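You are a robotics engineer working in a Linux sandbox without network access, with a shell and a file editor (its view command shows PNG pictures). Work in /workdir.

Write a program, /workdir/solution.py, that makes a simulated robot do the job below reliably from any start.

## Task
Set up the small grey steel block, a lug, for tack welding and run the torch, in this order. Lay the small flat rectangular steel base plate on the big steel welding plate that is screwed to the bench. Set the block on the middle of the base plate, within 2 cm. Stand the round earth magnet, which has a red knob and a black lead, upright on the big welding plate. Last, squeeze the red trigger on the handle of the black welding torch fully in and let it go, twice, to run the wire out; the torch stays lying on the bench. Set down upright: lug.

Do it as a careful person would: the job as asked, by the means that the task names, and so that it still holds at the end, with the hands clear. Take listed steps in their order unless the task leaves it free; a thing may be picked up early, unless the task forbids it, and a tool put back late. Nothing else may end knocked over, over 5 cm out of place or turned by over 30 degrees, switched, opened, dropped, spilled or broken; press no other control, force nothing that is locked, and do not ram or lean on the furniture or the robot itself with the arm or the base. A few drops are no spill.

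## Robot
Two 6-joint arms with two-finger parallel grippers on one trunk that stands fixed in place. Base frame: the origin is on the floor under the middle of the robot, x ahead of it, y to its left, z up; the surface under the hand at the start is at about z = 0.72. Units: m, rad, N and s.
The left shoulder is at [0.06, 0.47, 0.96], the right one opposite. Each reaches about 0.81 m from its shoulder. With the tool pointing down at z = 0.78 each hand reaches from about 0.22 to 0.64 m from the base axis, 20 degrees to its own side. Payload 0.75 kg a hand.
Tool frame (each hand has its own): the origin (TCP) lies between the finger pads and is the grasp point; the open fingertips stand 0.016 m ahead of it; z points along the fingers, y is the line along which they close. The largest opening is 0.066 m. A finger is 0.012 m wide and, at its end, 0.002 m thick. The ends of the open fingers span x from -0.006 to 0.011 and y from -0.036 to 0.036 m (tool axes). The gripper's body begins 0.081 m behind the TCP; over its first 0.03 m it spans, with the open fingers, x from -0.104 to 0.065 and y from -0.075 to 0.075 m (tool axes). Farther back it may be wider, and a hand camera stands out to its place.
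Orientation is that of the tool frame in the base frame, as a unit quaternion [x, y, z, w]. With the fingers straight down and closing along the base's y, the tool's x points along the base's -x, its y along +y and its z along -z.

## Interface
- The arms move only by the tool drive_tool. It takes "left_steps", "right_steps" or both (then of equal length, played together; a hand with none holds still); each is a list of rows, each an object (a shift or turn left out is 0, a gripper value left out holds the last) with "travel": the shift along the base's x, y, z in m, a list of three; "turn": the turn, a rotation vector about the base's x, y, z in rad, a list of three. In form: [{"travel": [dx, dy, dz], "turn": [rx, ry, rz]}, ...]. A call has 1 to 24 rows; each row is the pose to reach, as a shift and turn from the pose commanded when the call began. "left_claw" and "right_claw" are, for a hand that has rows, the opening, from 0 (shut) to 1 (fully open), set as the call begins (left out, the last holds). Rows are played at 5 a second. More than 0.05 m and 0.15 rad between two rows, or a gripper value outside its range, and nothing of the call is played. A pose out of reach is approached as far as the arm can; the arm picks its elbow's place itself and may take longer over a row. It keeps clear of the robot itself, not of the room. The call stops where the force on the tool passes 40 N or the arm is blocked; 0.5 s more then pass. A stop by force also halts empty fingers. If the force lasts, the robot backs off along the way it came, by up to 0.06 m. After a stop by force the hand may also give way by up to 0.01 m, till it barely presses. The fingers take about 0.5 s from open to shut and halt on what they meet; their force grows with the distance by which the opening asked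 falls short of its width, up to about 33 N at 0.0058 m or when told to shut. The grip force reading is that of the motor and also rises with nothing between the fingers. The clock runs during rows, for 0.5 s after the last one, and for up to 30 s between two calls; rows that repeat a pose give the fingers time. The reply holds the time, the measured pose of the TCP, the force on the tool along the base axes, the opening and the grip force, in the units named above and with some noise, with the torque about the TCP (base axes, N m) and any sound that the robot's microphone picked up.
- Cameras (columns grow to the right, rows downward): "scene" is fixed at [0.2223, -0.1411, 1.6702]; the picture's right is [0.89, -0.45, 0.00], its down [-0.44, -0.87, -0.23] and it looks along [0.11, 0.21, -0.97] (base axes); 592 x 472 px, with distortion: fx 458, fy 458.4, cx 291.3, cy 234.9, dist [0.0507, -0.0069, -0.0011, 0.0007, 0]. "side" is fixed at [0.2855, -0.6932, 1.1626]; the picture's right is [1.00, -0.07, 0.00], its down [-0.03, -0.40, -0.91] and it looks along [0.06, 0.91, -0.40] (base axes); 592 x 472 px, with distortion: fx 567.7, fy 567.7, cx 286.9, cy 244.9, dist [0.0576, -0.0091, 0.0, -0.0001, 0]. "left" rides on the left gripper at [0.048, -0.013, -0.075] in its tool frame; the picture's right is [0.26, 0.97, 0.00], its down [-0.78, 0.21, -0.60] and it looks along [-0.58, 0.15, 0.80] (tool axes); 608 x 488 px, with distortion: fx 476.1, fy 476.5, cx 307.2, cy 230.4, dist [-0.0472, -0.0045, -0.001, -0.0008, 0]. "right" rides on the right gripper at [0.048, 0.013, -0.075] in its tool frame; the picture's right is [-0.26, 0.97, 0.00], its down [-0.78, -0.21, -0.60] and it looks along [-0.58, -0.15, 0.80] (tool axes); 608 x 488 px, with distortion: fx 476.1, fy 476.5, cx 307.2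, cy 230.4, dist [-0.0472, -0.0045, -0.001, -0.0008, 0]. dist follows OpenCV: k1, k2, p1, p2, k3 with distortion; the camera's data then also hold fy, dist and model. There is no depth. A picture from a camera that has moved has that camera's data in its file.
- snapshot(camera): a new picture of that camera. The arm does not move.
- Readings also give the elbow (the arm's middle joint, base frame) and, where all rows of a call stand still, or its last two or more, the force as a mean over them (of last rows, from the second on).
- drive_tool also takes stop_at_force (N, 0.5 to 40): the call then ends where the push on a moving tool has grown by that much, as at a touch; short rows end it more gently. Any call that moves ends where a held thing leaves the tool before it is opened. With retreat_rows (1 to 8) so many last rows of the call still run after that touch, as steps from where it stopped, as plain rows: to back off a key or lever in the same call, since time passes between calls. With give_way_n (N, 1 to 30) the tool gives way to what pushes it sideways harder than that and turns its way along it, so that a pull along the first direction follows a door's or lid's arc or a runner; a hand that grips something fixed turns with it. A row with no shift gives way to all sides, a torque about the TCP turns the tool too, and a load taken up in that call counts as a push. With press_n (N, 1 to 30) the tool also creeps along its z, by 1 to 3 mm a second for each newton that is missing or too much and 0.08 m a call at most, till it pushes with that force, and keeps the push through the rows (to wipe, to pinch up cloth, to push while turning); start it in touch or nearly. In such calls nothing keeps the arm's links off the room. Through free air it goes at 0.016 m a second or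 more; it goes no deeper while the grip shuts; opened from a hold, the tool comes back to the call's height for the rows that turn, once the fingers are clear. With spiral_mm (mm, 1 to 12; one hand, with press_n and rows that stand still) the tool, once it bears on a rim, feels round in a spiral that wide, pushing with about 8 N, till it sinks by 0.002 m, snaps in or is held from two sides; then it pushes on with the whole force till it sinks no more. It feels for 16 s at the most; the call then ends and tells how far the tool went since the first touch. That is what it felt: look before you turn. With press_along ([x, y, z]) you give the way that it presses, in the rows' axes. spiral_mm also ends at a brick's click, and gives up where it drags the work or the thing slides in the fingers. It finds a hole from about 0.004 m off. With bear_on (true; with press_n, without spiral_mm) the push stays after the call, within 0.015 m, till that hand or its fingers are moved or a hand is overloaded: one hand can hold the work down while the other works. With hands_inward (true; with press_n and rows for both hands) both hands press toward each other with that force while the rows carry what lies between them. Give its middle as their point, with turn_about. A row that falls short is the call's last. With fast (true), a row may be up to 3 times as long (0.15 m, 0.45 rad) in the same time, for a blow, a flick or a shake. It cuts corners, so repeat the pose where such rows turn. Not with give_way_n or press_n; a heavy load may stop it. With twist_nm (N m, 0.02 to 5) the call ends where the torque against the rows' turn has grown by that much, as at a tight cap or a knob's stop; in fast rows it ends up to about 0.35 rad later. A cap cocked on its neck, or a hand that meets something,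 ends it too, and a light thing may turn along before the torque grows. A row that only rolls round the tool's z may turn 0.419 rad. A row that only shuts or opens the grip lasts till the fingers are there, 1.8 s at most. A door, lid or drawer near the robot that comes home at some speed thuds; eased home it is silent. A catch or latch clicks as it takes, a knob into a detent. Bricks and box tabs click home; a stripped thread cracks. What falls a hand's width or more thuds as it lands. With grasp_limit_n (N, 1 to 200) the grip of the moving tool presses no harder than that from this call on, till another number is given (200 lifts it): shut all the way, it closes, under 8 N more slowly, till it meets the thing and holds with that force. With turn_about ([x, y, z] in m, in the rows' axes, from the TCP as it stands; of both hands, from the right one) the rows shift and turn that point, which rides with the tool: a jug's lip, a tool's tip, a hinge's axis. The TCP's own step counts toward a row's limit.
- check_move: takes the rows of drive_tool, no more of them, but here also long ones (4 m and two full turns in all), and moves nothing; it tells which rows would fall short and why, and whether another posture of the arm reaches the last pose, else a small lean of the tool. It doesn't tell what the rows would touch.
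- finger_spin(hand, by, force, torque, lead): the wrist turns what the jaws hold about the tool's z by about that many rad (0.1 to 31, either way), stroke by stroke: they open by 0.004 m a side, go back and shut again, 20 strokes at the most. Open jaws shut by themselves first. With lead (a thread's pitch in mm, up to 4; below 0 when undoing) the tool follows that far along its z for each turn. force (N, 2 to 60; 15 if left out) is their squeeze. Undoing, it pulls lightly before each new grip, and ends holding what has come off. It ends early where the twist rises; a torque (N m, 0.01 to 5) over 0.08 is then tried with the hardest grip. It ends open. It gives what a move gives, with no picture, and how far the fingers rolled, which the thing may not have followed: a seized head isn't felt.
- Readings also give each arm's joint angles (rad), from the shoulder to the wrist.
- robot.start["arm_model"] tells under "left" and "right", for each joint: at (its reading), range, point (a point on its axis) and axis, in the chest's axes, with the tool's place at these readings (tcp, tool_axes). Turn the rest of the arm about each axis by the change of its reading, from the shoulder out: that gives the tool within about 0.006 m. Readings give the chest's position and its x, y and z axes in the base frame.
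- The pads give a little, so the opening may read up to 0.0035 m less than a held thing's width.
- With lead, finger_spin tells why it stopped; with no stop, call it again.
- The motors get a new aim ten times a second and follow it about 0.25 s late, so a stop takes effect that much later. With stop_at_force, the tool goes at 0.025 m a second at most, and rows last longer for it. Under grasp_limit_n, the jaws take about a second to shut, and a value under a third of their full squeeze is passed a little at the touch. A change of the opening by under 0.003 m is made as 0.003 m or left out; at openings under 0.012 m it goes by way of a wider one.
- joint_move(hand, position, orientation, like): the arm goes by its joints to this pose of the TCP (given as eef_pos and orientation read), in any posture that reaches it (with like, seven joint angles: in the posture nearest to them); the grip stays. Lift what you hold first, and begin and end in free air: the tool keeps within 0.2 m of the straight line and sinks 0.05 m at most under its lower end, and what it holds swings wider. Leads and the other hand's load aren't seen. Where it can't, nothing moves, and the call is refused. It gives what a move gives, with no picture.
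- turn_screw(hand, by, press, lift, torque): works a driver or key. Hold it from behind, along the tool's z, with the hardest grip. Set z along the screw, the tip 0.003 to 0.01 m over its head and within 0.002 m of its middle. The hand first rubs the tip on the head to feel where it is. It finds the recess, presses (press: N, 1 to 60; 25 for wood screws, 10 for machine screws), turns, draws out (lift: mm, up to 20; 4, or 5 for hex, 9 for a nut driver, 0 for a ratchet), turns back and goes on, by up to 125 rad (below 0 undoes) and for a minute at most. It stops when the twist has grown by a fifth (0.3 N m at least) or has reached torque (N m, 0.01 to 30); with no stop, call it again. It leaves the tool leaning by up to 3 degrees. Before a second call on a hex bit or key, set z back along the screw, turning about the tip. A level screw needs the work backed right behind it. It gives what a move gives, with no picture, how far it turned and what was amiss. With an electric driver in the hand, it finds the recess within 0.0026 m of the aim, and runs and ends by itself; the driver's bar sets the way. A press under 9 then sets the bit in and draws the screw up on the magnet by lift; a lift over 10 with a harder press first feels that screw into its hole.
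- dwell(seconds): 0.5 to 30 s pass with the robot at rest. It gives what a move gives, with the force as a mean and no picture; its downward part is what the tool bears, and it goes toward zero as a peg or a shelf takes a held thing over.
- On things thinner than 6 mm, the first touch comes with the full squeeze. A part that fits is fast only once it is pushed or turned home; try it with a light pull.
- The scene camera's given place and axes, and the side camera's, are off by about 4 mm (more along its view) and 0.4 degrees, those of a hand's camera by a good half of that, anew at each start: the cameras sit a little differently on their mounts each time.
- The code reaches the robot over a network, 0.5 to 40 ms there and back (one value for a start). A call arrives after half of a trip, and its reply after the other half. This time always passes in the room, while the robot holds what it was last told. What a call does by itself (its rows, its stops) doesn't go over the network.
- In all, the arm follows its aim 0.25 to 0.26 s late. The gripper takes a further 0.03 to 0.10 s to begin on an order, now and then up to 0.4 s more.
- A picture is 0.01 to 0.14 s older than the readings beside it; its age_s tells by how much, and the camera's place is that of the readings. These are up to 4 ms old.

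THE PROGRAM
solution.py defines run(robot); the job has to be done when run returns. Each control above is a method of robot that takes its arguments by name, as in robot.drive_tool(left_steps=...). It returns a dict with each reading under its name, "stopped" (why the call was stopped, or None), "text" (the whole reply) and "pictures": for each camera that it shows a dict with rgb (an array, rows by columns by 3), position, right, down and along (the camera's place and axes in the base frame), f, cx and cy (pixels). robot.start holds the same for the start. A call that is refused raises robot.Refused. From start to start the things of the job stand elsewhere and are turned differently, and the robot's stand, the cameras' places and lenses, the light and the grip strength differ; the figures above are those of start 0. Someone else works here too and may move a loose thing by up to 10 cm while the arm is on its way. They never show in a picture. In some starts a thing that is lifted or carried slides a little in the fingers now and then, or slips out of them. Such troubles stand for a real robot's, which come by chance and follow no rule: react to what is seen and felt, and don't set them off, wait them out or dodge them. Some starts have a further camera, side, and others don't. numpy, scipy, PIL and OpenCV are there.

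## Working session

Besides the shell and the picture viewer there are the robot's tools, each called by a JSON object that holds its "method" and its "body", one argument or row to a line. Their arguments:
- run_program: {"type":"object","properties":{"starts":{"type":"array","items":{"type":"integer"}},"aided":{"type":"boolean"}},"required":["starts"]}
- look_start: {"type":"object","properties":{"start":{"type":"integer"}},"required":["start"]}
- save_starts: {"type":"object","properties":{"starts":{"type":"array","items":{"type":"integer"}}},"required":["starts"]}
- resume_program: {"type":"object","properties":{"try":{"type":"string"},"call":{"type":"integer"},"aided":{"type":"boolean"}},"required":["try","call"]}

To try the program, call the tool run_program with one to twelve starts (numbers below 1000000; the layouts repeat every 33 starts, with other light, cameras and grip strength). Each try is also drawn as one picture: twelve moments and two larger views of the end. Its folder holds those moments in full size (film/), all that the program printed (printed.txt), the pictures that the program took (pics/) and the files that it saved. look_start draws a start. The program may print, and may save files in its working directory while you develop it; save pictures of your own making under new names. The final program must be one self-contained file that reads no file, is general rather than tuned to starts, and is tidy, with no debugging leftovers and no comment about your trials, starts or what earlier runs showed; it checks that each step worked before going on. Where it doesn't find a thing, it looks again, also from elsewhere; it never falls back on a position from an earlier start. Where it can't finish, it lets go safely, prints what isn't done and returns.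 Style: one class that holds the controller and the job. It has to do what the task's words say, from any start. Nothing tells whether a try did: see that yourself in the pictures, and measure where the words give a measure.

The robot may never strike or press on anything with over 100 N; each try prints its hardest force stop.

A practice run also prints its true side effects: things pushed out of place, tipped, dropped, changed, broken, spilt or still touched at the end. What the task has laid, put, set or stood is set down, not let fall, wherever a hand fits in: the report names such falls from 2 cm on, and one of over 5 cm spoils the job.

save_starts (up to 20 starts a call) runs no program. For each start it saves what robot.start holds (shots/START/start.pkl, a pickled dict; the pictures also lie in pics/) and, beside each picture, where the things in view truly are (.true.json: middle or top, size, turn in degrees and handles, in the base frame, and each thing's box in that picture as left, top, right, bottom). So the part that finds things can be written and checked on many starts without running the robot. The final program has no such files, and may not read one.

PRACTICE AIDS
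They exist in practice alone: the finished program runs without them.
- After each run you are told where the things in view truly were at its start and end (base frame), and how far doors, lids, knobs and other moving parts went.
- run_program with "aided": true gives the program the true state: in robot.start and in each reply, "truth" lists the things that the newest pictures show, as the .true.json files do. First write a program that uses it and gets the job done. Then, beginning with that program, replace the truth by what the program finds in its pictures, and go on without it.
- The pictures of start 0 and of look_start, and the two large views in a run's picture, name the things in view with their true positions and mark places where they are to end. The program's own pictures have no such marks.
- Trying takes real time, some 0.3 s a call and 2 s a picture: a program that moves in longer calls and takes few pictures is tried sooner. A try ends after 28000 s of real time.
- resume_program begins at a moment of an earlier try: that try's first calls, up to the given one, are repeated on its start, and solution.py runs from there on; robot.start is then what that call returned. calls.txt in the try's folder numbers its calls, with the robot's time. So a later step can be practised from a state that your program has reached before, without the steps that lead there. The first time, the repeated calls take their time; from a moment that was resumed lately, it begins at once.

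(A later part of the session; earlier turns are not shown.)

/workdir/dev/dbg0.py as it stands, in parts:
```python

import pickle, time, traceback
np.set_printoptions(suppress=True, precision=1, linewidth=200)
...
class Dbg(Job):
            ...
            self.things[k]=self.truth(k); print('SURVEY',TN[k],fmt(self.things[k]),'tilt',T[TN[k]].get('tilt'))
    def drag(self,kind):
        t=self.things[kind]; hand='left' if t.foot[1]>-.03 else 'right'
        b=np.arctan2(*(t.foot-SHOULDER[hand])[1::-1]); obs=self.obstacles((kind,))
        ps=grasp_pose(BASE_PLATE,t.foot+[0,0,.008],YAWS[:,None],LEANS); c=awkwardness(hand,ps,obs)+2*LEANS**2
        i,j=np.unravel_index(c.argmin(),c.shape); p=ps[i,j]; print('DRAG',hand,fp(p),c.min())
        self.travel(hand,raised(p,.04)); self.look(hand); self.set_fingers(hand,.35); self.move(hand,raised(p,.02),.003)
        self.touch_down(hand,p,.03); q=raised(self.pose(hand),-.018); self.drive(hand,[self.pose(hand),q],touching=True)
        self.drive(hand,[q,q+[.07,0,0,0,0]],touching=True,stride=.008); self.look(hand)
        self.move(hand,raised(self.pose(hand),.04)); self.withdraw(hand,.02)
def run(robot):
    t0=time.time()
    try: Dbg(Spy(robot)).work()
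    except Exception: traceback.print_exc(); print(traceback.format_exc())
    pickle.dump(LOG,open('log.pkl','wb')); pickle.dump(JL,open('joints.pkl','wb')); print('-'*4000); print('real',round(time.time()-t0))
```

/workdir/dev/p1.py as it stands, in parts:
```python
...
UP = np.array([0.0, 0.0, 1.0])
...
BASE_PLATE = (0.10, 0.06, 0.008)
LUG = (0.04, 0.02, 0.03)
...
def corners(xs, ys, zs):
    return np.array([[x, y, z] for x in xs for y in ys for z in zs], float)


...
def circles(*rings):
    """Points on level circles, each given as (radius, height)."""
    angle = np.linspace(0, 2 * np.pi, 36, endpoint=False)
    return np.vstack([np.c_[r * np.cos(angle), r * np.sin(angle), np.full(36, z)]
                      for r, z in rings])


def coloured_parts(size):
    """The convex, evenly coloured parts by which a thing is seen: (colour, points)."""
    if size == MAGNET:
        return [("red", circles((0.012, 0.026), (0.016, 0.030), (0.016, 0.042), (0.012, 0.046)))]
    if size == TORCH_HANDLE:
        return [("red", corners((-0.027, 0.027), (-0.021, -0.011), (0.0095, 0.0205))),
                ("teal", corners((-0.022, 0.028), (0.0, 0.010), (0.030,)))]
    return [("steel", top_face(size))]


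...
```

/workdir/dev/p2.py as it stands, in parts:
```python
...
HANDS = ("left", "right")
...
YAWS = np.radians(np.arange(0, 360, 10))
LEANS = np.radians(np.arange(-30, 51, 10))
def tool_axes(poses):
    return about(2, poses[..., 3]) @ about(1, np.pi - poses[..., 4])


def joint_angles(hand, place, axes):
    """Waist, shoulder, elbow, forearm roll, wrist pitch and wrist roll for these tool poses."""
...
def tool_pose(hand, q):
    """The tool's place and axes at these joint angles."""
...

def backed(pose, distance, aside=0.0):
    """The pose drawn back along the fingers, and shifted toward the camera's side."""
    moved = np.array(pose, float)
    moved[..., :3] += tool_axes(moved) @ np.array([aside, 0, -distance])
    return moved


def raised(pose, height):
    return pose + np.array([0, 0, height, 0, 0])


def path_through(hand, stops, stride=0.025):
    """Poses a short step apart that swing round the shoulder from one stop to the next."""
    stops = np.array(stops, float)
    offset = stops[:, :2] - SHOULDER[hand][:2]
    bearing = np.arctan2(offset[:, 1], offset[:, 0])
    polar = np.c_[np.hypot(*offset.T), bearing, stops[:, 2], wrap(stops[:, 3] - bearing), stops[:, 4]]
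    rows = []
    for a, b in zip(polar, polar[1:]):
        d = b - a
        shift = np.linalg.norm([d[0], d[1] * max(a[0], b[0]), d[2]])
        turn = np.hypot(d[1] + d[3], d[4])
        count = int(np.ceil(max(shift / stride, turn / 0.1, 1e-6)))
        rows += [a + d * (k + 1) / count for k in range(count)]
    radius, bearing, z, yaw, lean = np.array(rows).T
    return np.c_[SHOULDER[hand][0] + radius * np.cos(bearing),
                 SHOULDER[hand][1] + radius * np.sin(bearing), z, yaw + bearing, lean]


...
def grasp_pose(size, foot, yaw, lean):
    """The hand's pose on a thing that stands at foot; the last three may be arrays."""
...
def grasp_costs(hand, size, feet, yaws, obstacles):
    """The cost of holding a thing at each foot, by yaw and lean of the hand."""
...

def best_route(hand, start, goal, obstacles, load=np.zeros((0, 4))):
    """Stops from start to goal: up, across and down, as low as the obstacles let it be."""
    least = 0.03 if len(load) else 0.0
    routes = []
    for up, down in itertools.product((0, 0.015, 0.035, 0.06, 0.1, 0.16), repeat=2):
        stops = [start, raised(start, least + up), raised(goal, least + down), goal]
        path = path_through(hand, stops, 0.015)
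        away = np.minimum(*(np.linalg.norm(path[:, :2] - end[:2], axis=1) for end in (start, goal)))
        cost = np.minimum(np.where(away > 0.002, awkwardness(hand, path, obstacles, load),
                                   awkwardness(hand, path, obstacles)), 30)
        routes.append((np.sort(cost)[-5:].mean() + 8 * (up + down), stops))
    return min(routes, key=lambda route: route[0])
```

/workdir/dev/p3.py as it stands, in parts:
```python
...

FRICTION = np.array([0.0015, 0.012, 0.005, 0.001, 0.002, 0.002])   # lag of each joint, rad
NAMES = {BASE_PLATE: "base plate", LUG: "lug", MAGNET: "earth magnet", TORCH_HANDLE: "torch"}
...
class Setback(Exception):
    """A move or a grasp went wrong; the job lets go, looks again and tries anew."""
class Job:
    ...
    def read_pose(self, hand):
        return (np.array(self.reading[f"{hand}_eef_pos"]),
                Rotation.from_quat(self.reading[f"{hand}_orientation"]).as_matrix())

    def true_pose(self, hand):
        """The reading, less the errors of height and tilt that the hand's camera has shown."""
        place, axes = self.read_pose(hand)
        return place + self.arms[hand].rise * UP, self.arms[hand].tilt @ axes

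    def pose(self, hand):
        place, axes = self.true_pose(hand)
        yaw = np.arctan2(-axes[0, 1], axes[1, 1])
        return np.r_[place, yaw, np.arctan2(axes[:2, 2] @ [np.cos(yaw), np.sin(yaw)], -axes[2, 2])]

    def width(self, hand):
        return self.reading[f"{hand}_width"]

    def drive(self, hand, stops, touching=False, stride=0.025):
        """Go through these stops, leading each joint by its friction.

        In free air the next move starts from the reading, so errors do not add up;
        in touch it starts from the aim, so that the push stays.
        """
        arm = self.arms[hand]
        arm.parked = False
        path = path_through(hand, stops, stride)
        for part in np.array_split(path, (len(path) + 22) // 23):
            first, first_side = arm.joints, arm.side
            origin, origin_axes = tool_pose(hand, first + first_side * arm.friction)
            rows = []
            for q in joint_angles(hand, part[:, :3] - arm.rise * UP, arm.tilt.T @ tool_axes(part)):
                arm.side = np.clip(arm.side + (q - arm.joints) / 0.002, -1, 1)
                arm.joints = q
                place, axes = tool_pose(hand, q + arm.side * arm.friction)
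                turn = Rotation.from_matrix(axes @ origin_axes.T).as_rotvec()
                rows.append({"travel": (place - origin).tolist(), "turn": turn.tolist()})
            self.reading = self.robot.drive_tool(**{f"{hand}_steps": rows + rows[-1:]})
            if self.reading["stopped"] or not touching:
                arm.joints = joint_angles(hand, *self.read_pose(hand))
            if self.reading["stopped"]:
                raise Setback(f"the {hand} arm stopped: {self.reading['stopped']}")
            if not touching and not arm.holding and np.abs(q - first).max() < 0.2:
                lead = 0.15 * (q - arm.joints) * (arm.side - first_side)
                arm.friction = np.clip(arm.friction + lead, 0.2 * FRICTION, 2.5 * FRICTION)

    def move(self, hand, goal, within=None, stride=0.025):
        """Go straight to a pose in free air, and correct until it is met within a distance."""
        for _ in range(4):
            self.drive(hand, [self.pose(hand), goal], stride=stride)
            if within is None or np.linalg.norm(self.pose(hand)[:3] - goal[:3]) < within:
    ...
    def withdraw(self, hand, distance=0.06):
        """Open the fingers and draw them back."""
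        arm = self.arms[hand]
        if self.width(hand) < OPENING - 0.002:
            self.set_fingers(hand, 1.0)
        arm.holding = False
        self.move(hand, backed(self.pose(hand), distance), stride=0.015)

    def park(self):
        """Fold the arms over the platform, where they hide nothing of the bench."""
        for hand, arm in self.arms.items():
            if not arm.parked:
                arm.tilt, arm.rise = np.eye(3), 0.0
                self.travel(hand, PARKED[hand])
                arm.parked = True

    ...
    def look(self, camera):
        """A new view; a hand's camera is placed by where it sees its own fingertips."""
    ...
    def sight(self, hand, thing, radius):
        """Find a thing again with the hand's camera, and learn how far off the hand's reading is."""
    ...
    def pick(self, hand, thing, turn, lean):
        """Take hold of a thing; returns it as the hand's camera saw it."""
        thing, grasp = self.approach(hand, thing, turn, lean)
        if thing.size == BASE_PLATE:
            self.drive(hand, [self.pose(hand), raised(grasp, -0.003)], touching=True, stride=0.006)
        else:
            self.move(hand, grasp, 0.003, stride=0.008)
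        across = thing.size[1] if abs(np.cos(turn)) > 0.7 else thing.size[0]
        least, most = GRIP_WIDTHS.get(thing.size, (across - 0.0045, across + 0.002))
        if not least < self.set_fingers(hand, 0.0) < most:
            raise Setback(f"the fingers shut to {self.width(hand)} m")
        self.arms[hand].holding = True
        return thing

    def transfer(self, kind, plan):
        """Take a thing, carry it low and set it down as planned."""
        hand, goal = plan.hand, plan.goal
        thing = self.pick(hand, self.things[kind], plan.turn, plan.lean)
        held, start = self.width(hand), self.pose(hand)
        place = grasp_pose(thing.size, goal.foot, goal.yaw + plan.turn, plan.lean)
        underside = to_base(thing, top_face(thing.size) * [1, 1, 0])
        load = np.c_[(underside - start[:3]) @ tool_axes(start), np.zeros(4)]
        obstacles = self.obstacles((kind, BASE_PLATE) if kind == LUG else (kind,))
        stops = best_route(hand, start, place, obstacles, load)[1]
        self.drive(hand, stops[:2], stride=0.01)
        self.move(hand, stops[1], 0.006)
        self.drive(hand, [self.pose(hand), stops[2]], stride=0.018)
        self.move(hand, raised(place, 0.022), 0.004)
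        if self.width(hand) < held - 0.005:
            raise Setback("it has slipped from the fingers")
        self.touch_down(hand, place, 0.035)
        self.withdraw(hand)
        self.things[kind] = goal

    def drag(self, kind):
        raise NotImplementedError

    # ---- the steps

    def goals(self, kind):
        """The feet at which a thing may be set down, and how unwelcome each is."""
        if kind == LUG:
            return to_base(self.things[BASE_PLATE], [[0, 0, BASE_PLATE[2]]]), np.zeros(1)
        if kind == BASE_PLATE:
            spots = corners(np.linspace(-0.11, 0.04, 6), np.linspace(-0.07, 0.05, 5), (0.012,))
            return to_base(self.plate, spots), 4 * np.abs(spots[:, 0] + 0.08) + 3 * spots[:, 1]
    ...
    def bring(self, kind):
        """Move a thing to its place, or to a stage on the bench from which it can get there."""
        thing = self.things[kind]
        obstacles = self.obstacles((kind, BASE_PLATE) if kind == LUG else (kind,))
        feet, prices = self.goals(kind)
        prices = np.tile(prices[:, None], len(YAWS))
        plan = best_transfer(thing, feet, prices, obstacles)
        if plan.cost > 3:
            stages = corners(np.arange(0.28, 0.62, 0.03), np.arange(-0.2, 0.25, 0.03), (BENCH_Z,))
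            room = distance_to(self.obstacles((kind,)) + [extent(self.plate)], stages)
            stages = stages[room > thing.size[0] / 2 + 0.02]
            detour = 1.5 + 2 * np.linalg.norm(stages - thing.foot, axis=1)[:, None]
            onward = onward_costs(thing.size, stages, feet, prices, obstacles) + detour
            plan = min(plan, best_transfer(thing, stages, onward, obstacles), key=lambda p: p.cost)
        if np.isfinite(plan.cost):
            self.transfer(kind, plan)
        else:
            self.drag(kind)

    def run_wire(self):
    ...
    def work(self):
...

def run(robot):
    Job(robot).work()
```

View /workdir/view/a.png

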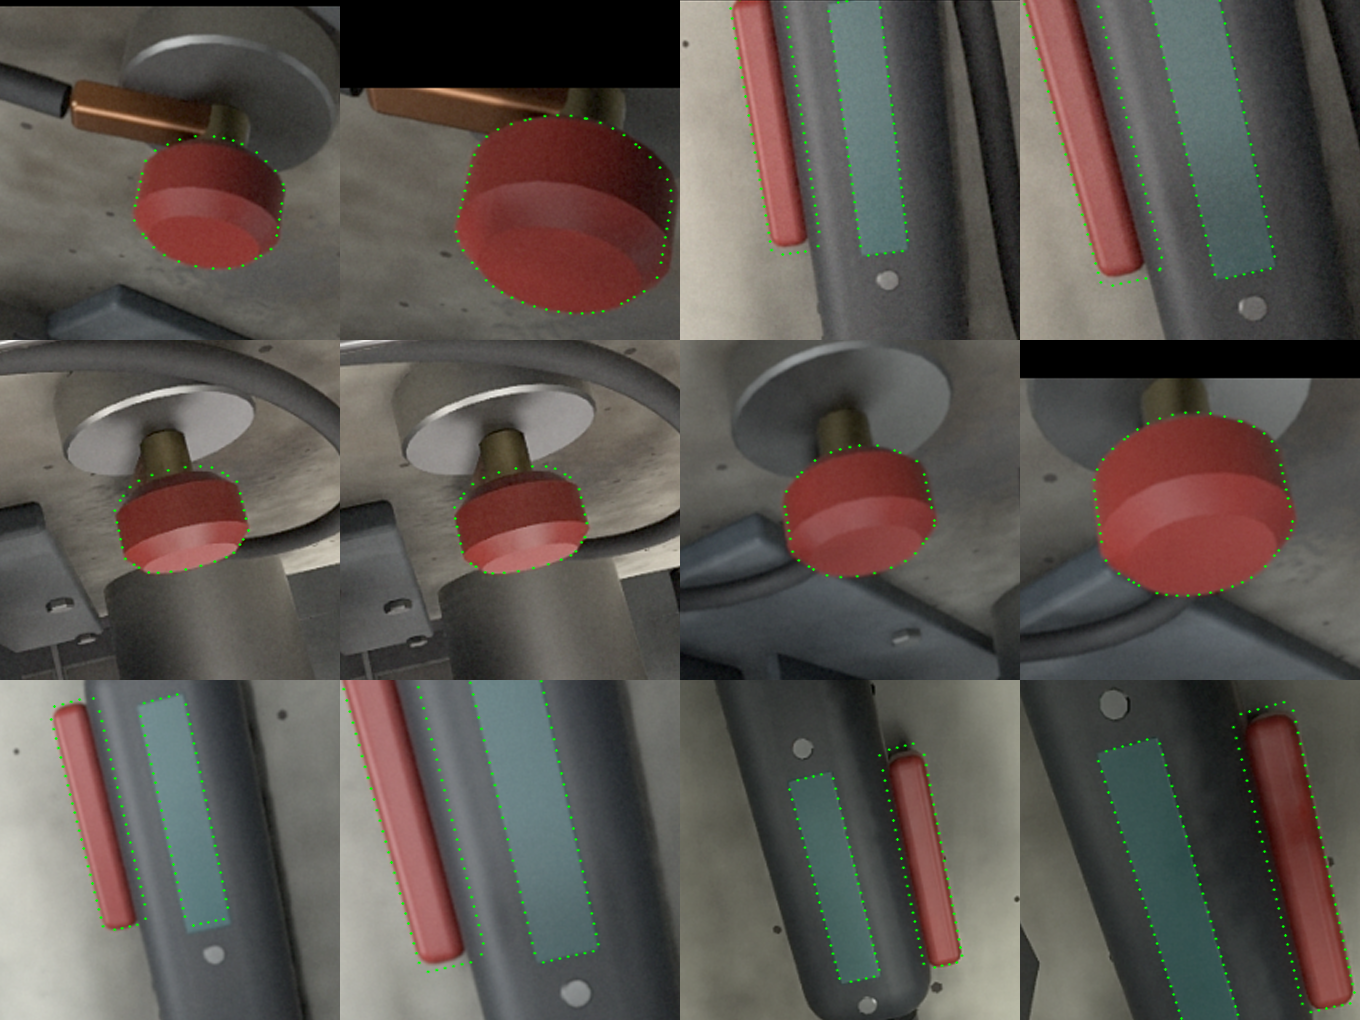

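```bash
cd /workdir/dev; python - <<'E'
s=open('p1.py').read()
s=s.replace("corners((-0.027, 0.027), (-0.021, -0.011), (0.0095, 0.0205))","corners((-0.026, 0.026), (-0.0207, -0.0143), (0.012, 0.020))")
s=s.replace("circles((0.012, 0.026), (0.016, 0.030), (0.016, 0.042), (0.012, 0.046))","circles((0.016, 0.030), (0.016, 0.042), (0.012, 0.046))")
open('p1.py','w').write(s)
s=open('p2.py').read()
s=s.replace('''def backed(pose''','''def step_between(hand, start, end):
    """The tool's shift and turn from one set of joint angles to another."""
    (origin, place), (before, after) = tool_pose(hand, np.array([start, end]))
    return place - origin, Rotation.from_matrix(after @ before.T).as_rotvec()


def pose_of(place, axes):
    yaw = np.arctan2(-axes[0, 1], axes[1, 1])
    return np.r_[place, yaw, np.arctan2(axes[:2, 2] @ [np.cos(yaw), np.sin(yaw)], -axes[2, 2])]


def backed(pose''')
s=s.replace('''def path_through(hand, stops, stride=0.025):
    """Poses a short step apart that swing round the shoulder from one stop to the next."""''','''def path_through(hand, stops, stride):
    """Poses a stride apart that swing round the shoulder from stop to stop, and end gently."""''')
s=s.replace("turn / 0.1, 1e-6","turn / 0.12, 1e-6")
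s=s.replace("""    radius, bearing, z, yaw, lean = np.array(rows).T
""","""    rows.insert(-1, b - 0.3 * d / count)
    radius, bearing, z, yaw, lean = np.array(rows).T
""")
s=s.replace('''def best_route(hand, start, goal, obstacles, load=np.zeros((0, 4))):
    """Stops from start to goal:''','''def best_route(hand, start, goal, obstacles, load=np.zeros((0, 4))):
    """The stops from start to goal:''')
s=s.replace("    return min(routes, key=lambda route: route[0])","    return min(routes, key=lambda route: route[0])[1][1:]")
open('p2.py','w').write(s)

s=open('p3.py').read()
a=s.index("    def pose(self, hand):"); b=s.index("    def park(self):")
s=s[:a]+'''    def pose(self, hand):
        return pose_of(*self.true_pose(hand))

    def aim(self, hand):
        """The pose that the hand strives for: its own in free air, a deeper one in touch."""
        arm = self.arms[hand]
        place, axes = tool_pose(hand, arm.joints)
        return pose_of(place + arm.rise * UP, arm.tilt @ axes)

    def width(self, hand):
        return self.reading[f"{hand}_width"]

    def play(self, hand, rows, **options):
        """One call of drive_tool; the last row is repeated so that the arm comes to rest."""
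        steps = [{"travel": list(map(float, travel)), "turn": list(map(float, turn))}
                 for travel, turn in rows + rows[-1:]]
        self.reading = self.robot.drive_tool(**{f"{hand}_steps": steps}, **options)
        if self.reading["stopped"]:
            self.arms[hand].joints = joint_angles(hand, *self.read_pose(hand))
            self.arms[hand].side = np.zeros(6)
            raise Setback(f"the {hand} hand {self.reading['stopped']}")

    def drive(self, hand, stops, touching=False, stride=0.03):
        """Go through these stops, leading each joint by its friction.

        In free air the next move starts from the reading, so that errors do not add up;
        in touch it starts from the aim, so that the push stays.
        """
        arm = self.arms[hand]
        arm.parked = False
        path = path_through(hand, [self.aim(hand), *stops], stride)
        first, first_side = arm.joints, arm.side
        orders = [first + first_side * arm.friction]
        for q in joint_angles(hand, path[:, :3] - arm.rise * UP, arm.tilt.T @ tool_axes(path)):
            arm.joints, arm.side = q, np.clip(arm.side + (q - arm.joints) / 0.002, -1, 1)
            order = q + arm.side * arm.friction
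            travel, turn = np.linalg.norm(step_between(hand, orders[-1], order), axis=1)
            count = 1 + int(max(travel / 0.045, turn / 0.14))
            orders += list(np.linspace(orders[-1], order, count + 1)[1:])
        for begin in range(0, len(orders) - 1, 23):
            self.play(hand, [step_between(hand, orders[begin], order)
                             for order in orders[begin + 1:begin + 24]])
        if not touching:
            arm.joints = joint_angles(hand, *self.read_pose(hand))
            if not arm.holding and np.abs(q - first).max() < 0.2:
                lag = 0.15 * (q - arm.joints) * (arm.side - first_side)
                arm.friction = np.clip(arm.friction + lag, 0.4 * FRICTION, 1.6 * FRICTION)

    def move(self, hand, goal, within=np.inf, stride=0.02):
        """Go straight to a pose in free air, and correct until it is met within a distance."""
        places = []
        for _ in range(3):
            self.drive(hand, [goal], stride=stride)
            places.append(self.pose(hand)[:3])
            if np.linalg.norm(places[-1] - goal[:3]) < within:
                return
        if np.linalg.norm(places[-1] - goal[:3]) > max(0.006, np.linalg.norm(places[-1] - places[0])):
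            raise Setback(f"something is in the way of the {hand} hand")

    def travel(self, hand, goal):
        """Take the empty hand to a pose, over whatever is in the way."""
        self.drive(hand, best_route(hand, self.aim(hand), goal, self.obstacles()))

    def set_fingers(self, hand, opening):
        """Open (1) or shut (0) the fingers, and give them time; returns their width."""
        self.play(hand, [(np.zeros(3), np.zeros(3))] * 3, **{f"{hand}_claw": opening})
        return self.width(hand)

    def touch_down(self, hand, goal):
        """Lower the hand to a pose, and on until something bears it."""
        self.drive(hand, [raised(goal, 0.004)], touching=True, stride=0.008)
        for _ in range(9):
            before = self.pose(hand)[2]
            self.drive(hand, [raised(self.aim(hand), -0.005)], touching=True)
            if before - self.pose(hand)[2] < 0.002 and before - self.aim(hand)[2] > 0.005:
                return
        raise Setback("nothing was there to bear the hand")

    def let_go(self, hand):
        """Ease off the push, open the fingers and draw them back."""
        arm = self.arms[hand]
        if arm.holding:
            self.drive(hand, [raised(self.aim(hand), 0.002)], touching=True)
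        self.set_fingers(hand, 1.0)
        arm.holding = False
        self.move(hand, backed(self.pose(hand), 0.06), stride=0.015)

    def recover(self):
        """Set down whatever a hand still holds, and take the hands off the work."""
        for hand, arm in self.arms.items():
            if not arm.parked:
                arm.holding = arm.holding and self.width(hand) > 0.01
                if arm.holding:
                    self.touch_down(hand, raised(self.pose(hand), -0.02))
                self.let_go(hand)

'''+s[b:]
s=s.replace("FRICTION = np.array([0.0015, 0.012, 0.005, 0.001, 0.002, 0.002])","FRICTION = np.array([0.002, 0.016, 0.0065, 0.001, 0.002, 0.002])")
s=s.replace("self.drive(hand, [self.pose(hand), raised(grasp, -0.003)], touching=True, stride=0.006)","self.drive(hand, [raised(grasp, -0.003)], touching=True, stride=0.006)")
a=s.index("        stops = best_route(hand, start, place"); b=s.index("    # ---- the steps")
s=s[:a]+'''        up, across, _ = best_route(hand, start, place, obstacles, load)
        self.move(hand, up, 0.008, stride=0.01)
        self.drive(hand, [across], stride=0.02)
        if kind == LUG:
            self.move(hand, backed(place, 0.045, 0.015))
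            self.look(hand)
        self.move(hand, raised(place, 0.022), 0.005)
        if self.width(hand) < held - 0.005:
            raise Setback("it has slipped from the fingers")
        self.touch_down(hand, place)
        self.let_go(hand)
        self.things[kind] = goal
        self.move(hand, backed(place, 0.085, 0.025))
        self.look(hand)

    def drag(self, stages, onward):
        """Slide the base plate, with the fingertips on its top, to where it can be taken."""
        thing, obstacles = self.things[BASE_PLATE], self.obstacles((BASE_PLATE,))
        distance = np.linalg.norm(stages - thing.foot, axis=1)
        turn = round(thing.yaw / YAWS[1]) % len(YAWS)
        shift = stages[(np.minimum(onward[:, turn], 20) + 30 * distance).argmin()] - thing.foot
        ends = thing.foot + BASE_PLATE[2] * UP + [0 * shift, shift]
        costs = np.array([grasp_costs(hand, BASE_PLATE, ends, YAWS, obstacles).sum(0)
                          for hand in HANDS])
        if np.isinf(costs.min()):
            raise Setback("no hand can get at the base plate")
        hand, yaw, lean = np.unravel_index(costs.argmin(), costs.shape)
        hand, yaw, lean = HANDS[hand], YAWS[yaw], LEANS[lean]
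        self.travel(hand, backed(grasp_pose(BASE_PLATE, ends[0], yaw, lean), 0.075, 0.02))
        thing = self.sight(hand, thing, 0.04)
        press = grasp_pose(BASE_PLATE, thing.foot + BASE_PLATE[2] * UP, yaw, lean)
        self.move(hand, backed(press, 0.025))
        self.sight(hand, thing, 0.0)
        self.set_fingers(hand, 0.35)
        self.touch_down(hand, press)
        pushed = raised(self.aim(hand), -0.006)
        self.drive(hand, [pushed, pushed + np.r_[shift, 0, 0]], touching=True, stride=0.008)
        self.move(hand, raised(self.pose(hand), 0.03))
        self.let_go(hand)

'''+s[b:]
s=s.replace("            self.drag(kind)\n","            self.drag(stages, onward)\n")
s=s.replace("        self.withdraw(hand)\n\n    def work","        self.move(hand, backed(grasp, 0.06), stride=0.015)\n\n    def work")
s=s.replace("""                for hand, arm in self.arms.items():
                    if not arm.parked:
                        self.withdraw(hand)
""","""                self.recover()
""")
open('p3.py','w').write(s)

s=open('dbg0.py').read()
a=s.index("    def drag(self,kind):"); b=s.index("def run(robot):")
s=s[:a]+"    def drag(self,*a):\n        print('DRAG'); super().drag(*a)\n"+s[b:]
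s=s.replace("print('-'*4000);","")
s=s.replace("import pickle, time, traceback","""import pickle, time, traceback, builtins
TR=open('trace.txt','w')
def print(*a,**k):
    builtins.print(*a,file=TR,flush=True)
    if not str(a[0]).startswith(('  ','SURVEY','PLAN')): builtins.print(*[str(x)[-300:] for x in a])""")
s=s.replace("traceback.print_exc(); ","")
open('dbg0.py','w').write(s)
E
cat p1.py p1b.py p2.py p3.py dbg0.py > ../solution.py
```

```text
(no output)
```

{"method": "run_program", "body": {
  "starts": [30,2,8,12,16,22],
  "aided": true
}}

```text
start 30: the program ran to its end; ended at 183 s after 102 calls; force stops 0; side effects: none; picture: runs/007_start30/film.png
truly, at the start (base frame, m): steel base plate middle [0.219, 0.07, 0.724], turned 96.0 degrees; welding plate top [0.6, 0.19, 0.732], turned -90.0 degrees; steel lug middle [0.432, 0.099, 0.735], turned -8.0 degrees; steel base plate top top [0.219, 0.07, 0.728], turned 96.0 degrees; earth magnet middle [0.596, -0.078, 0.743], turned 170.0 degrees; torch trigger middle [0.494, -0.257, 0.735], slid to -0.0 (shut 0.0, open 0.005); welding torch middle [0.485, -0.236, 0.735], turned -90.0 degrees; pliers middle [0.602, 0.427, 0.728], turned 5.0 degrees; drive wheel middle [0.7, -0.215, 0.85], turned to 0.0 degrees (shut 0.0, open 360.0); bench grinder start button middle [0.622, -0.299, 0.765], slid to -0.0 (shut 0.0, open 0.005); bench grinder stop button middle [0.622, -0.343, 0.765], slid to -0.0 (shut 0.0, open 0.005)
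truly, at the end (base frame, m): steel base plate middle [0.542, 0.263, 0.736], turned 91.0 degrees; welding plate top [0.6, 0.19, 0.732], turned -90.0 degrees; steel lug middle [0.555, 0.263, 0.755], turned -9.0 degrees; steel base plate top top [0.542, 0.263, 0.74], turned 91.0 degrees; earth magnet middle [0.504, 0.057, 0.755], turned -157.0 degrees; torch trigger middle [0.492, -0.256, 0.735], slid to -0.0 (shut 0.0, open 0.005)
truly, parts that move: torch trigger slides from 0 (shut) to 5 (open) mm: -0 at the start, -0 to 5.1 on the way, -0 at the end; drive wheel turns from 0 (shut) to 360 (open) degrees: 0 at the start, 0 to 0 on the way, 0 at the end; bench grinder start button slides from 0 (shut) to 5 (open) mm: -0 at the start, -0 to -0 on the way, -0 at the end; bench grinder stop button slides from 0 (shut) to 5 (open) mm: -0 at the start, -0 to -0 on the way, -0 at the end; bench scale tare button slides from 0 (shut) to 2 (open) mm: -0 at the start, -0 to -0 on the way, -0 at the end; welder power switch turns from 0 (shut) to 90 (open) degrees: 90 at the start, 90 to 90 on the way, 90 at the end
DRAG
The job is done.
real 255

start 2: the program ran to its end; ended at 210 s after 116 calls; force stops 0; side effects: none; picture: runs/007_start2/film.png
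truly, at the start (base frame, m): steel base plate middle [0.274, 0.011, 0.724], turned 63.0 degrees; welding plate top [0.65, 0.24, 0.732], turned -90.0 degrees; steel lug middle [0.475, 0.136, 0.735], turned -140.0 degrees; steel base plate top top [0.274, 0.011, 0.728], turned 63.0 degrees; earth magnet middle [0.639, -0.097, 0.743], turned -10.0 degrees; torch trigger middle [0.544, -0.206, 0.735], slid to -0.0 (shut 0.0, open 0.005); welding torch middle [0.535, -0.186, 0.735], turned -90.0 degrees; bench grinder start button middle [0.672, -0.249, 0.765], slid to -0.0 (shut 0.0, open 0.005); drive wheel middle [0.75, -0.165, 0.85], turned to 0.0 degrees (shut 0.0, open 360.0); earth lead middle [0.648, -0.276, 0.731]; bench grinder stop button middle [0.672, -0.293, 0.765], slid to -0.0 (shut 0.0, open 0.005)
truly, at the end (base frame, m): steel base plate middle [0.588, 0.338, 0.736], turned 66.0 degrees; welding plate top [0.65, 0.24, 0.732], turned -90.0 degrees; steel lug middle [0.59, 0.337, 0.755], turned -143.0 degrees; steel base plate top top [0.588, 0.338, 0.74], turned 66.0 degrees; earth magnet middle [0.557, 0.112, 0.755], turned -48.0 degrees; torch trigger middle [0.479, -0.209, 0.735], slid to -0.0 (shut 0.0, open 0.005)
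truly, parts that move: torch trigger slides from 0 (shut) to 5 (open) mm: -0 at the start, -0 to 5 on the way, -0 at the end; bench grinder start button slides from 0 (shut) to 5 (open) mm: -0 at the start, -0 to -0 on the way, -0 at the end; drive wheel turns from 0 (shut) to 360 (open) degrees: 0 at the start, 0 to 0 on the way, 0 at the end; bench grinder stop button slides from 0 (shut) to 5 (open) mm: -0 at the start, -0 to -0 on the way, -0 at the end; bench scale tare button slides from 0 (shut) to 2 (open) mm: -0 at the start, -0 to -0 on the way, -0 at the end; welder power switch turns from 0 (shut) to 90 (open) degrees: 90 at the start, 90 to 90 on the way, 90 at the end; current dial turns from -60 (shut) to 60 (open) degrees: 0 at the start, 0 to 0 on the way, 0 at the end
The job is done.
real 292

start 8: the program ran to its end; ended at 279 s after 148 calls; force stops 0; side effects: none; picture: runs/007_start8/film.png
truly, at the start (base frame, m): steel base plate middle [0.255, -0.128, 0.724], turned 137.0 degrees; welding plate top [0.55, 0.19, 0.732], turned -90.0 degrees; steel lug middle [0.294, 0.232, 0.735], turned 99.0 degrees; steel base plate top top [0.255, -0.128, 0.728], turned 137.0 degrees; earth magnet middle [0.575, -0.146, 0.743], turned -119.0 degrees; torch trigger middle [0.444, -0.257, 0.735], slid to -0.0 (shut 0.0, open 0.005); welding torch middle [0.435, -0.236, 0.735], turned -90.0 degrees; drive wheel middle [0.65, -0.215, 0.85], turned to 0.0 degrees (shut 0.0, open 360.0); bench grinder start button middle [0.572, -0.299, 0.765], slid to -0.0 (shut 0.0, open 0.005); bench grinder stop button middle [0.572, -0.343, 0.765], slid to -0.0 (shut 0.0, open 0.005); earth lead middle [0.51, -0.408, 0.743]
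truly, at the end (base frame, m): steel base plate middle [0.499, 0.261, 0.736], turned 122.0 degrees; welding plate top [0.55, 0.19, 0.732], turned -90.0 degrees; steel lug middle [0.5, 0.259, 0.755], turned 102.0 degrees; steel base plate top top [0.499, 0.261, 0.74], turned 122.0 degrees; earth magnet middle [0.457, 0.05, 0.755], turned -79.0 degrees; torch trigger middle [0.45, -0.249, 0.735], slid to -0.0 (shut 0.0, open 0.005)
truly, parts that move: torch trigger slides from 0 (shut) to 5 (open) mm: -0 at the start, -0 to 5.1 on the way, -0 at the end; drive wheel turns from 0 (shut) to 360 (open) degrees: 0 at the start, 0 to 0 on the way, 0 at the end; bench grinder start button slides from 0 (shut) to 5 (open) mm: -0 at the start, -0 to -0 on the way, -0 at the end; bench grinder stop button slides from 0 (shut) to 5 (open) mm: -0 at the start, -0 to -0 on the way, -0 at the end
Trying again: the left hand stopped in row 3 (left hand): the held thing left the tool; the commanded pose is now the measured one.
Trying again: the right hand stopped in row 5 (right hand): the held thing left the tool; the commanded pose is now the measured one.
Trying again: the right hand stopped in row 6 (right hand): the held thing left the tool; the commanded pose is now the measured one.
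Trying again: the trigger did not go in; the fingers shut to 0.0418 m.
The job is done.
real 366

start 12: the program ran to its end; ended at 198 s after 102 calls; force stops 0; side effects: none; picture: runs/007_start12/film.png
truly, at the start (base frame, m): steel base plate middle [0.417, -0.311, 0.724], turned 9.0 degrees; welding plate top [0.7, -0.361, 0.732], turned -135.0 degrees; steel lug middle [0.417, -0.1, 0.735], turned 157.0 degrees; steel base plate top top [0.417, -0.311, 0.728], turned 9.0 degrees; earth magnet middle [0.483, -0.552, 0.743], turned 61.0 degrees; torch trigger middle [0.309, -0.601, 0.735], slid to -0.0 (shut 0.0, open 0.005); welding torch middle [0.318, -0.581, 0.735], turned -135.0 degrees; earth lead middle [0.326, -0.675, 0.753]; drive wheel middle [0.484, -0.718, 0.85], turned to 0.0 degrees (shut 0.0, open 360.0); bench grinder start button middle [0.37, -0.722, 0.765], slid to -0.0 (shut 0.0, open 0.005)
truly, at the end (base frame, m): steel base plate middle [0.626, -0.351, 0.736], turned -140.0 degrees; welding plate top [0.7, -0.361, 0.732], turned -135.0 degrees; steel lug middle [0.627, -0.353, 0.755], turned 161.0 degrees; steel base plate top top [0.626, -0.351, 0.74], turned -140.0 degrees; earth magnet middle [0.629, -0.468, 0.755], turned 84.0 degrees; torch trigger middle [0.309, -0.6, 0.735], slid to -0.0 (shut 0.0, open 0.005)
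truly, parts that move: torch trigger slides from 0 (shut) to 5 (open) mm: -0 at the start, -0 to 5.1 on the way, -0 at the end; drive wheel turns from 0 (shut) to 360 (open) degrees: 0 at the start, 0 to 0 on the way, 0 at the end; bench grinder start button slides from 0 (shut) to 5 (open) mm: -0 at the start, -0 to -0 on the way, -0 at the end; bench grinder stop button slides from 0 (shut) to 5 (open) mm: -0 at the start, -0 to -0 on the way, -0 at the end; welder power switch turns from 0 (shut) to 90 (open) degrees: 90 at the start, 90 to 90 on the way, 90 at the end; current dial turns from -60 (shut) to 60 (open) degrees: 0 at the start, 0 to 0 on the way, 0 at the end; trigger mode switch turns from 0 (shut) to 90 (open) degrees: 0 at the start, 0 to 0 on the way, 0 at the end
Trying again: the right hand stopped in row 6 (right hand): the held thing left the tool; the commanded pose is now the measured one.
The job is done.
real 249

start 16: the program ran to its end; ended at 426 s after 248 calls; force stops 7, the hardest at 40 N; side effects: none; picture: runs/007_start16/film.png
truly, at the start (base frame, m): steel base plate middle [0.286, 0.053, 0.724], turned -86.0 degrees; welding plate top [0.65, 0.24, 0.732], turned -90.0 degrees; steel lug middle [0.427, 0.246, 0.735], turned 153.0 degrees; steel base plate top top [0.286, 0.053, 0.728], turned -86.0 degrees; earth magnet middle [0.624, -0.145, 0.743], turned -90.0 degrees; torch trigger middle [0.544, -0.207, 0.735], slid to -0.0 (shut 0.0, open 0.005); welding torch middle [0.535, -0.186, 0.735], turned -90.0 degrees
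truly, at the end (base frame, m): steel base plate middle [0.592, 0.341, 0.736], turned -90.0 degrees; welding plate top [0.65, 0.24, 0.732], turned -90.0 degrees; steel lug middle [0.594, 0.34, 0.755], turned 150.0 degrees; steel base plate top top [0.592, 0.341, 0.74], turned -90.0 degrees; earth magnet middle [0.391, -0.067, 0.743], turned -57.0 degrees; torch trigger middle [0.544, -0.207, 0.735], slid to -0.0 (shut 0.0, open 0.005); welding torch middle [0.535, -0.186, 0.735], turned -90.0 degrees; earth lead middle [0.522, -0.277, 0.748]; bench grinder start button middle [0.672, -0.249, 0.765], slid to -0.0 (shut 0.0, open 0.005); bench grinder stop button middle [0.672, -0.293, 0.765], slid to -0.0 (shut 0.0, open 0.005)
truly, parts that move: torch trigger slides from 0 (shut) to 5 (open) mm: -0 at the start, -0 to -0 on the way, -0 at the end; bench grinder start button slides from 0 (shut) to 5 (open) mm: -0 at the start, -0 to -0 on the way, -0 at the end; bench grinder stop button slides from 0 (shut) to 5 (open) mm: -0 at the start, -0 to -0 on the way, -0 at the end; drive wheel turns from 0 (shut) to 360 (open) degrees: 0 at the start, 0 to 0 on the way, 0 at the end; welder power switch turns from 0 (shut) to 90 (open) degrees: 90 at the start, 90 to 90 on the way, 90 at the end
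Trying again: the right hand stopped in row 4 (right hand): the force on the tool passed its limit at 40 N (the readings are from after the stop); the commanded pose is now the measured one.
Trying again: the right hand stopped in row 3 (right hand): the force on the tool passed its limit at 40 N (the readings are from after the stop); the commanded pose is now the measured one.
Trying again: the right hand stopped in row 4 (right hand): the force on the tool passed its limit at 40 N (the readings are from after the stop); the commanded pose is now the measured one.
Trying again: the right hand stopped in row 3 (right hand): the force on the tool passed its limit at 40 N (the readings are from after the stop); the commanded pose is now the measured one.
Trying again: the right hand stopped in row 3 (right hand): the force on the tool passed its limit at 40 N (the readings are from after the stop); the commanded pose is now the measured one.
Trying again: the right hand stopped in row 3 (right hand): the force on the tool passed its limit at 40 N (the readings are from after the stop); the commanded pose is now the measured one.
Trying again: the right hand stopped in row 3 (right hand): the force on the tool passed its limit at 40 N (the readings are from after the stop); the commanded pose is now the measured one.
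real 569

start 22: the program ran to its end; ended at 221 s after 127 calls; force stops 0; side effects: none; picture: runs/007_start22/film.png
truly, at the start (base frame, m): steel base plate middle [0.242, 0.053, 0.724], turned -77.0 degrees; welding plate top [0.55, 0.19, 0.732], turned -90.0 degrees; steel lug middle [0.27, 0.166, 0.735], turned 88.0 degrees; steel base plate top top [0.242, 0.053, 0.728], turned -77.0 degrees; earth magnet middle [0.578, -0.137, 0.743], turned -49.0 degrees; torch trigger middle [0.444, -0.257, 0.735], slid to -0.0 (shut 0.0, open 0.005); welding torch middle [0.435, -0.236, 0.735], turned -90.0 degrees; drive wheel middle [0.65, -0.215, 0.85], turned to 0.0 degrees (shut 0.0, open 360.0); bench grinder start button middle [0.572, -0.299, 0.765], slid to -0.0 (shut 0.0, open 0.005); bench grinder stop button middle [0.572, -0.343, 0.765], slid to -0.0 (shut 0.0, open 0.005); earth lead middle [0.541, -0.423, 0.736]; pliers middle [0.552, 0.427, 0.728], turned 5.0 degrees; quench pot middle [0.785, -0.125, 0.773], turned -90.0 degrees
truly, at the end (base frame, m): steel base plate middle [0.496, 0.254, 0.736], turned -83.0 degrees; welding plate top [0.55, 0.19, 0.732], turned -90.0 degrees; steel lug middle [0.496, 0.252, 0.755], turned 154.0 degrees; steel base plate top top [0.496, 0.254, 0.74], turned -83.0 degrees; earth magnet middle [0.463, 0.067, 0.755], turned -9.0 degrees; torch trigger middle [0.441, -0.257, 0.735], slid to -0.0 (shut 0.0, open 0.005)
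truly, parts that move: torch trigger slides from 0 (shut) to 5 (open) mm: -0 at the start, -0 to 5.1 on the way, -0 at the end; drive wheel turns from 0 (shut) to 360 (open) degrees: 0 at the start, 0 to 0 on the way, 0 at the end; bench grinder start button slides from 0 (shut) to 5 (open) mm: -0 at the start, -0 to -0 on the way, -0 at the end; bench grinder stop button slides from 0 (shut) to 5 (open) mm: -0 at the start, -0 to -0 on the way, -0 at the end; welder power switch turns from 0 (shut) to 90 (open) degrees: 90 at the start, 90 to 90 on the way, 90 at the end; current dial turns from -60 (shut) to 60 (open) degrees: 0 at the start, 0 to 0 on the way, 0 at the end; trigger mode switch turns from 0 (shut) to 90 (open) degrees: 0 at the start, 0 to 0 on the way, 0 at the end
DRAG
Trying again: the thing is not where it was.
Trying again: the left hand stopped in row 5 (left hand): the held thing left the tool; the commanded pose is now the measured one.
The job is done.
real 297
```

```bash
cd /workdir; sed -n '/PLAN earth/,$p' runs/007_start16/trace.txt | grep -v 'SURVEY [st]' | cut -c1-140 | head -52
```

```text
PLAN earth magnet right cost 4.1 turn 90 lean 40 goal (370.0,-20.0,720) -90.0
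  #54 t100.2 r to (549.4,-145.0,812.2) 0.0 40.0 err [ -6.8  -0.7 -11. ] [ 0.  -0.7] F[-10.  -9.   4.] w66.1 [16.   6.5]
  #55 sight (624.0,-145.0,720) -90.0 -> (622.2,-119.8,720) -90.0 share 0.85 tilt [ 1.  -0.1  0. ] rise -3.4 mount 0.85
  #56 t101.8 r to (591.2,-119.8,799.2) 0.0 40.0 err [ 2.  -0.2 -2.1] [-0. -0.] F[-2. -1.  3.] w66.1 [16.   6.5]
  #57 sight (622.2,-119.8,720) -90.0 -> (624.9,-126.8,720) -90.0 share 0.86 tilt [ 1.4 -0.3  0. ] rise -4.6 mount 0.85
  #58 t103.3 r to (601.6,-126.8,790.0) -0.0 40.0 err [-1.5 -1.  -0.5] [0. 0.] F[-15. -11.   5.] w66.1 [16.   6.5]
  #59 t105.2 r to (624.1,-126.8,763.2) -0.0 40.0 err [-0.4  1.   4.1] [0.2 0.4] F[-21. -14.   8.] w66.1 [16.   6.5]
  #60 t106.3 r to (624.1,-126.8,763.2) -0.0 40.0 err [1.7 0.2 2.9] [0. 0.] F[-17. -12.  10.] w66.1 [16.   6.5]
  #61 t107.4 r to (624.1,-126.8,763.2) -0.0 40.0 err [ 1.3 -1.4  0.8] [0.4 0.3] F[2. 3. 9.] w66.1 [16.  6.]
  #62 fingers 0.0 w 31.2 grip 19.9 at (625.3,-129.0,762.5) -0.1 40.5 None
  #63 t111.0 r to (625.3,-129.0,807.5) -0.1 40.5 err [ -9.4  -3.9 -32.5] [-0.4 -3. ] F[  6.   6. -14.] w31.2 [16.  6.]
  #64 t112.7 r to (625.3,-129.0,807.5) -0.1 40.5 err [-3.5  5.  -9.6] [-0.3 -0.7] F[ -1.   2. -17.] w31.2 [16.  6.]
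  #65 t113.9 r to (625.3,-129.0,807.5) -0.1 40.5 err [ -6.5   4.3 -12.2] [-0.2 -1.2] F[-18. -14.   1.] w31.2 [16.  6.]
Trying again: the right hand stopped in row 4 (right hand): the force on the tool passed its limit at 40 N (the readings are from after the 
  #66 t115.4 r to (618.8,-124.7,779.3) -0.3 39.3 err [-1.5 -0.8 -6. ] [ 0.1 -0.7] F[-18. -14.   4.] w31.2 touch
  #67 t116.5 r to (618.8,-124.7,774.3) -0.3 39.3 err [ 0.6  0.2 -2.8] [-0.1  0.1] F[-7. -5.  3.] w31.2 touch
  #68 t117.7 r to (618.8,-124.7,769.3) -0.3 39.3 err [ 0.6  0.3 -2. ] [-0.   0.3] F[-2. -2.  2.] w31.2 touch
  #69 t118.8 r to (618.8,-124.7,764.3) -0.3 39.3 err [ 0.6 -0.1 -1.5] [-0.1  0.3] F[-8. -5.  4.] w31.2 touch
  #70 t119.9 r to (618.8,-124.7,759.3) -0.3 39.3 err [2.  0.7 3.8] [0.  0.9] F[2. 3. 5.] w31.2 touch
  #71 t121.0 r to (618.8,-124.7,754.3) -0.3 39.3 err [2.8 1.2 8.5] [0.2 1.2] F[-8. -5.  9.] w31.2 touch
  #72 t122.1 r to (618.8,-124.7,756.3) -0.3 39.3 err [2.7 1.3 6.6] [0.3 1.1] F[ 6.  6. -4.] w31.2 touch
  #73 fingers 1.0 w 65.7 grip 0.0 at (620.5,-122.2,763.2) 0.1 40.4 None
  #74 t125.6 r to (581.6,-122.3,808.9) 0.1 40.4 err [ 1.  -0.9 -4.4] [0.3 0.1] F[16. 14. -8.] w66.1 [16.  6.]
  #76 t133.6 r to (0.0,-210.0,970.0) 103.1 0.0 err [ 7.   3.5 19.1] [-0.7  1.6] F[-2. 12.  1.] w66.1 [16.  6.]
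SURVEY earth magnet (622.0,-129.0,720) -90.0 tilt 0
PLAN earth magnet right cost 4.2 turn 100 lean 40 goal (370.0,-20.0,720) -90.0
  #79 t143.1 r to (548.6,-142.0,812.2) 10.0 40.0 err [ -4.5  -4.8 -10. ] [-0.  -1.2] F[-10.  -8.   5.] w66.1 [16.  6.]
  #80 sight (622.0,-129.0,720) -90.0 -> (618.3,-103.7,720) -90.0 share 0.89 tilt [ 1.4 -0.2 -0. ] rise -2.9 mount 0.85
  #81 t144.7 r to (587.7,-109.1,799.2) 10.0 40.0 err [-1.4  0.3 -4.1] [ 0.2 -0.2] F[-12. -13.   4.] w66.1 [16.  6.]
  #82 sight (618.3,-103.7,720) -90.0 -> (621.9,-110.4,720) -90.0 share 0.88 tilt [ 1.9 -0.2  0. ] rise -4.3 mount 0.85
  #83 t146.2 r to (599.0,-114.5,790.0) 10.0 40.0 err [0.5 1.1 0.2] [0.4 0.1] F[-16. -13.   4.] w66.1 [16.  6.]
  #84 t148.1 r to (621.1,-110.6,763.2) 10.0 40.0 err [-1.6  0.1  5.6] [-0.1  0.6] F[-17. -13.   8.] w66.1 [16.  6.]
  #85 t149.2 r to (621.1,-110.6,763.2) 10.0 40.0 err [2.7 0.9 3.8] [-0.2  0.5] F[-18. -13.  11.] w66.1 [16.  6.]
  #86 t150.3 r to (621.1,-110.6,763.2) 10.0 40.0 err [ 1.9 -0.1  2.6] [0.4 0.1] F[-7. -4.  9.] w66.1 [16.   8.6]
  #87 fingers 0.0 w 31.2 grip 20.0 at (620.7,-109.0,763.3) 10.6 39.9 None
  #88 t154.1 r to (620.7,-109.0,808.3) 10.6 39.9 err [ -7.3  -4.3 -31.1] [-1.  -2.9] F[ 18.  15. -13.] w31.2 [16.   8.6]
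  #89 t155.8 r to (620.7,-109.0,808.3) 10.6 39.9 err [ -3.6   0.7 -17. ] [ 0.2 -1.2] F[ 14.  12. -19.] w31.2 [16.   8.6]
  #90 t156.8 r to (620.7,-109.0,808.3) 10.6 39.9 err [ -4.5  -1.1 -18.1] [-0.2 -1.7] F[-11.  -8.  -0.] w31.2 [16.   8.6]
Trying again: the right hand stopped in row 3 (right hand): the force on the tool passed its limit at 40 N (the readings are from after the 
  #91 t158.2 r to (616.2,-110.1,774.2) 10.4 38.1 err [-2.2 -0.7 -4.4] [ 0.1 -0.6] F[-13. -10.   3.] w31.2 touch
  #92 t159.3 r to (616.2,-110.1,769.2) 10.4 38.1 err [-1.4 -0.1 -2.5] [ 0.1 -0.6] F[-12.  -9.   4.] w31.2 touch
  #93 t160.4 r to (616.2,-110.1,764.2) 10.4 38.1 err [ 0.3  0.3 -0.5] [0. 0.] F[-11.  -8.   5.] w31.2 touch
  #94 t161.6 r to (616.2,-110.1,759.2) 10.4 38.1 err [1.8 1.  4.2] [0.2 0.5] F[-12.  -9.   8.] w31.2 touch
  #95 t162.7 r to (616.2,-110.1,754.2) 10.4 38.1 err [3.1 1.6 9.1] [0.3 0.9] F[-16. -13.   9.] w31.2 touch
  #96 t163.8 r to (616.2,-110.1,756.2) 10.4 38.1 err [3.  2.5 7.5] [0.5 0.9] F[ 2.  2. -2.] w31.2 touch
  #97 fingers 1.0 w 65.7 grip 0.0 at (619.1,-106.8,763.7) 10.9 39.1 None
  #98 t167.2 r to (582.0,-114.0,810.3) 10.9 39.1 err [-0.8 -0.  -6. ] [ 0.2 -0.4] F[17. 14. -8.] w66.1 [16.   8.6]
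  #100 t175.2 r to (0.0,-210.0,970.0) 103.1 0.0 err [ 6.7  2.1 21.8] [-0.2  1.5] F[-2. 10. -0.] w66.1 [16.   8.6]
SURVEY earth magnet (625.0,-129.0,720) -92.0 tilt 0
PLAN earth magnet right cost 4.2 turn 100 lean 40 goal (370.0,-20.0,720) -90.0
  #103 t184.8 r to (551.1,-139.4,812.2) 8.0 40.0 err [ -5.3  -0.4 -12.4] [-0.1 -0.5] F[-9. -9.  5.] w66.1 [16.   8.6]
  #104 sight (625.0,-129.0,720) -92.0 -> (621.0,-103.0,720) -92.0 share 0.84 tilt [ 1.4 -0.1 -0. ] rise -3.1 mount 0.85
```

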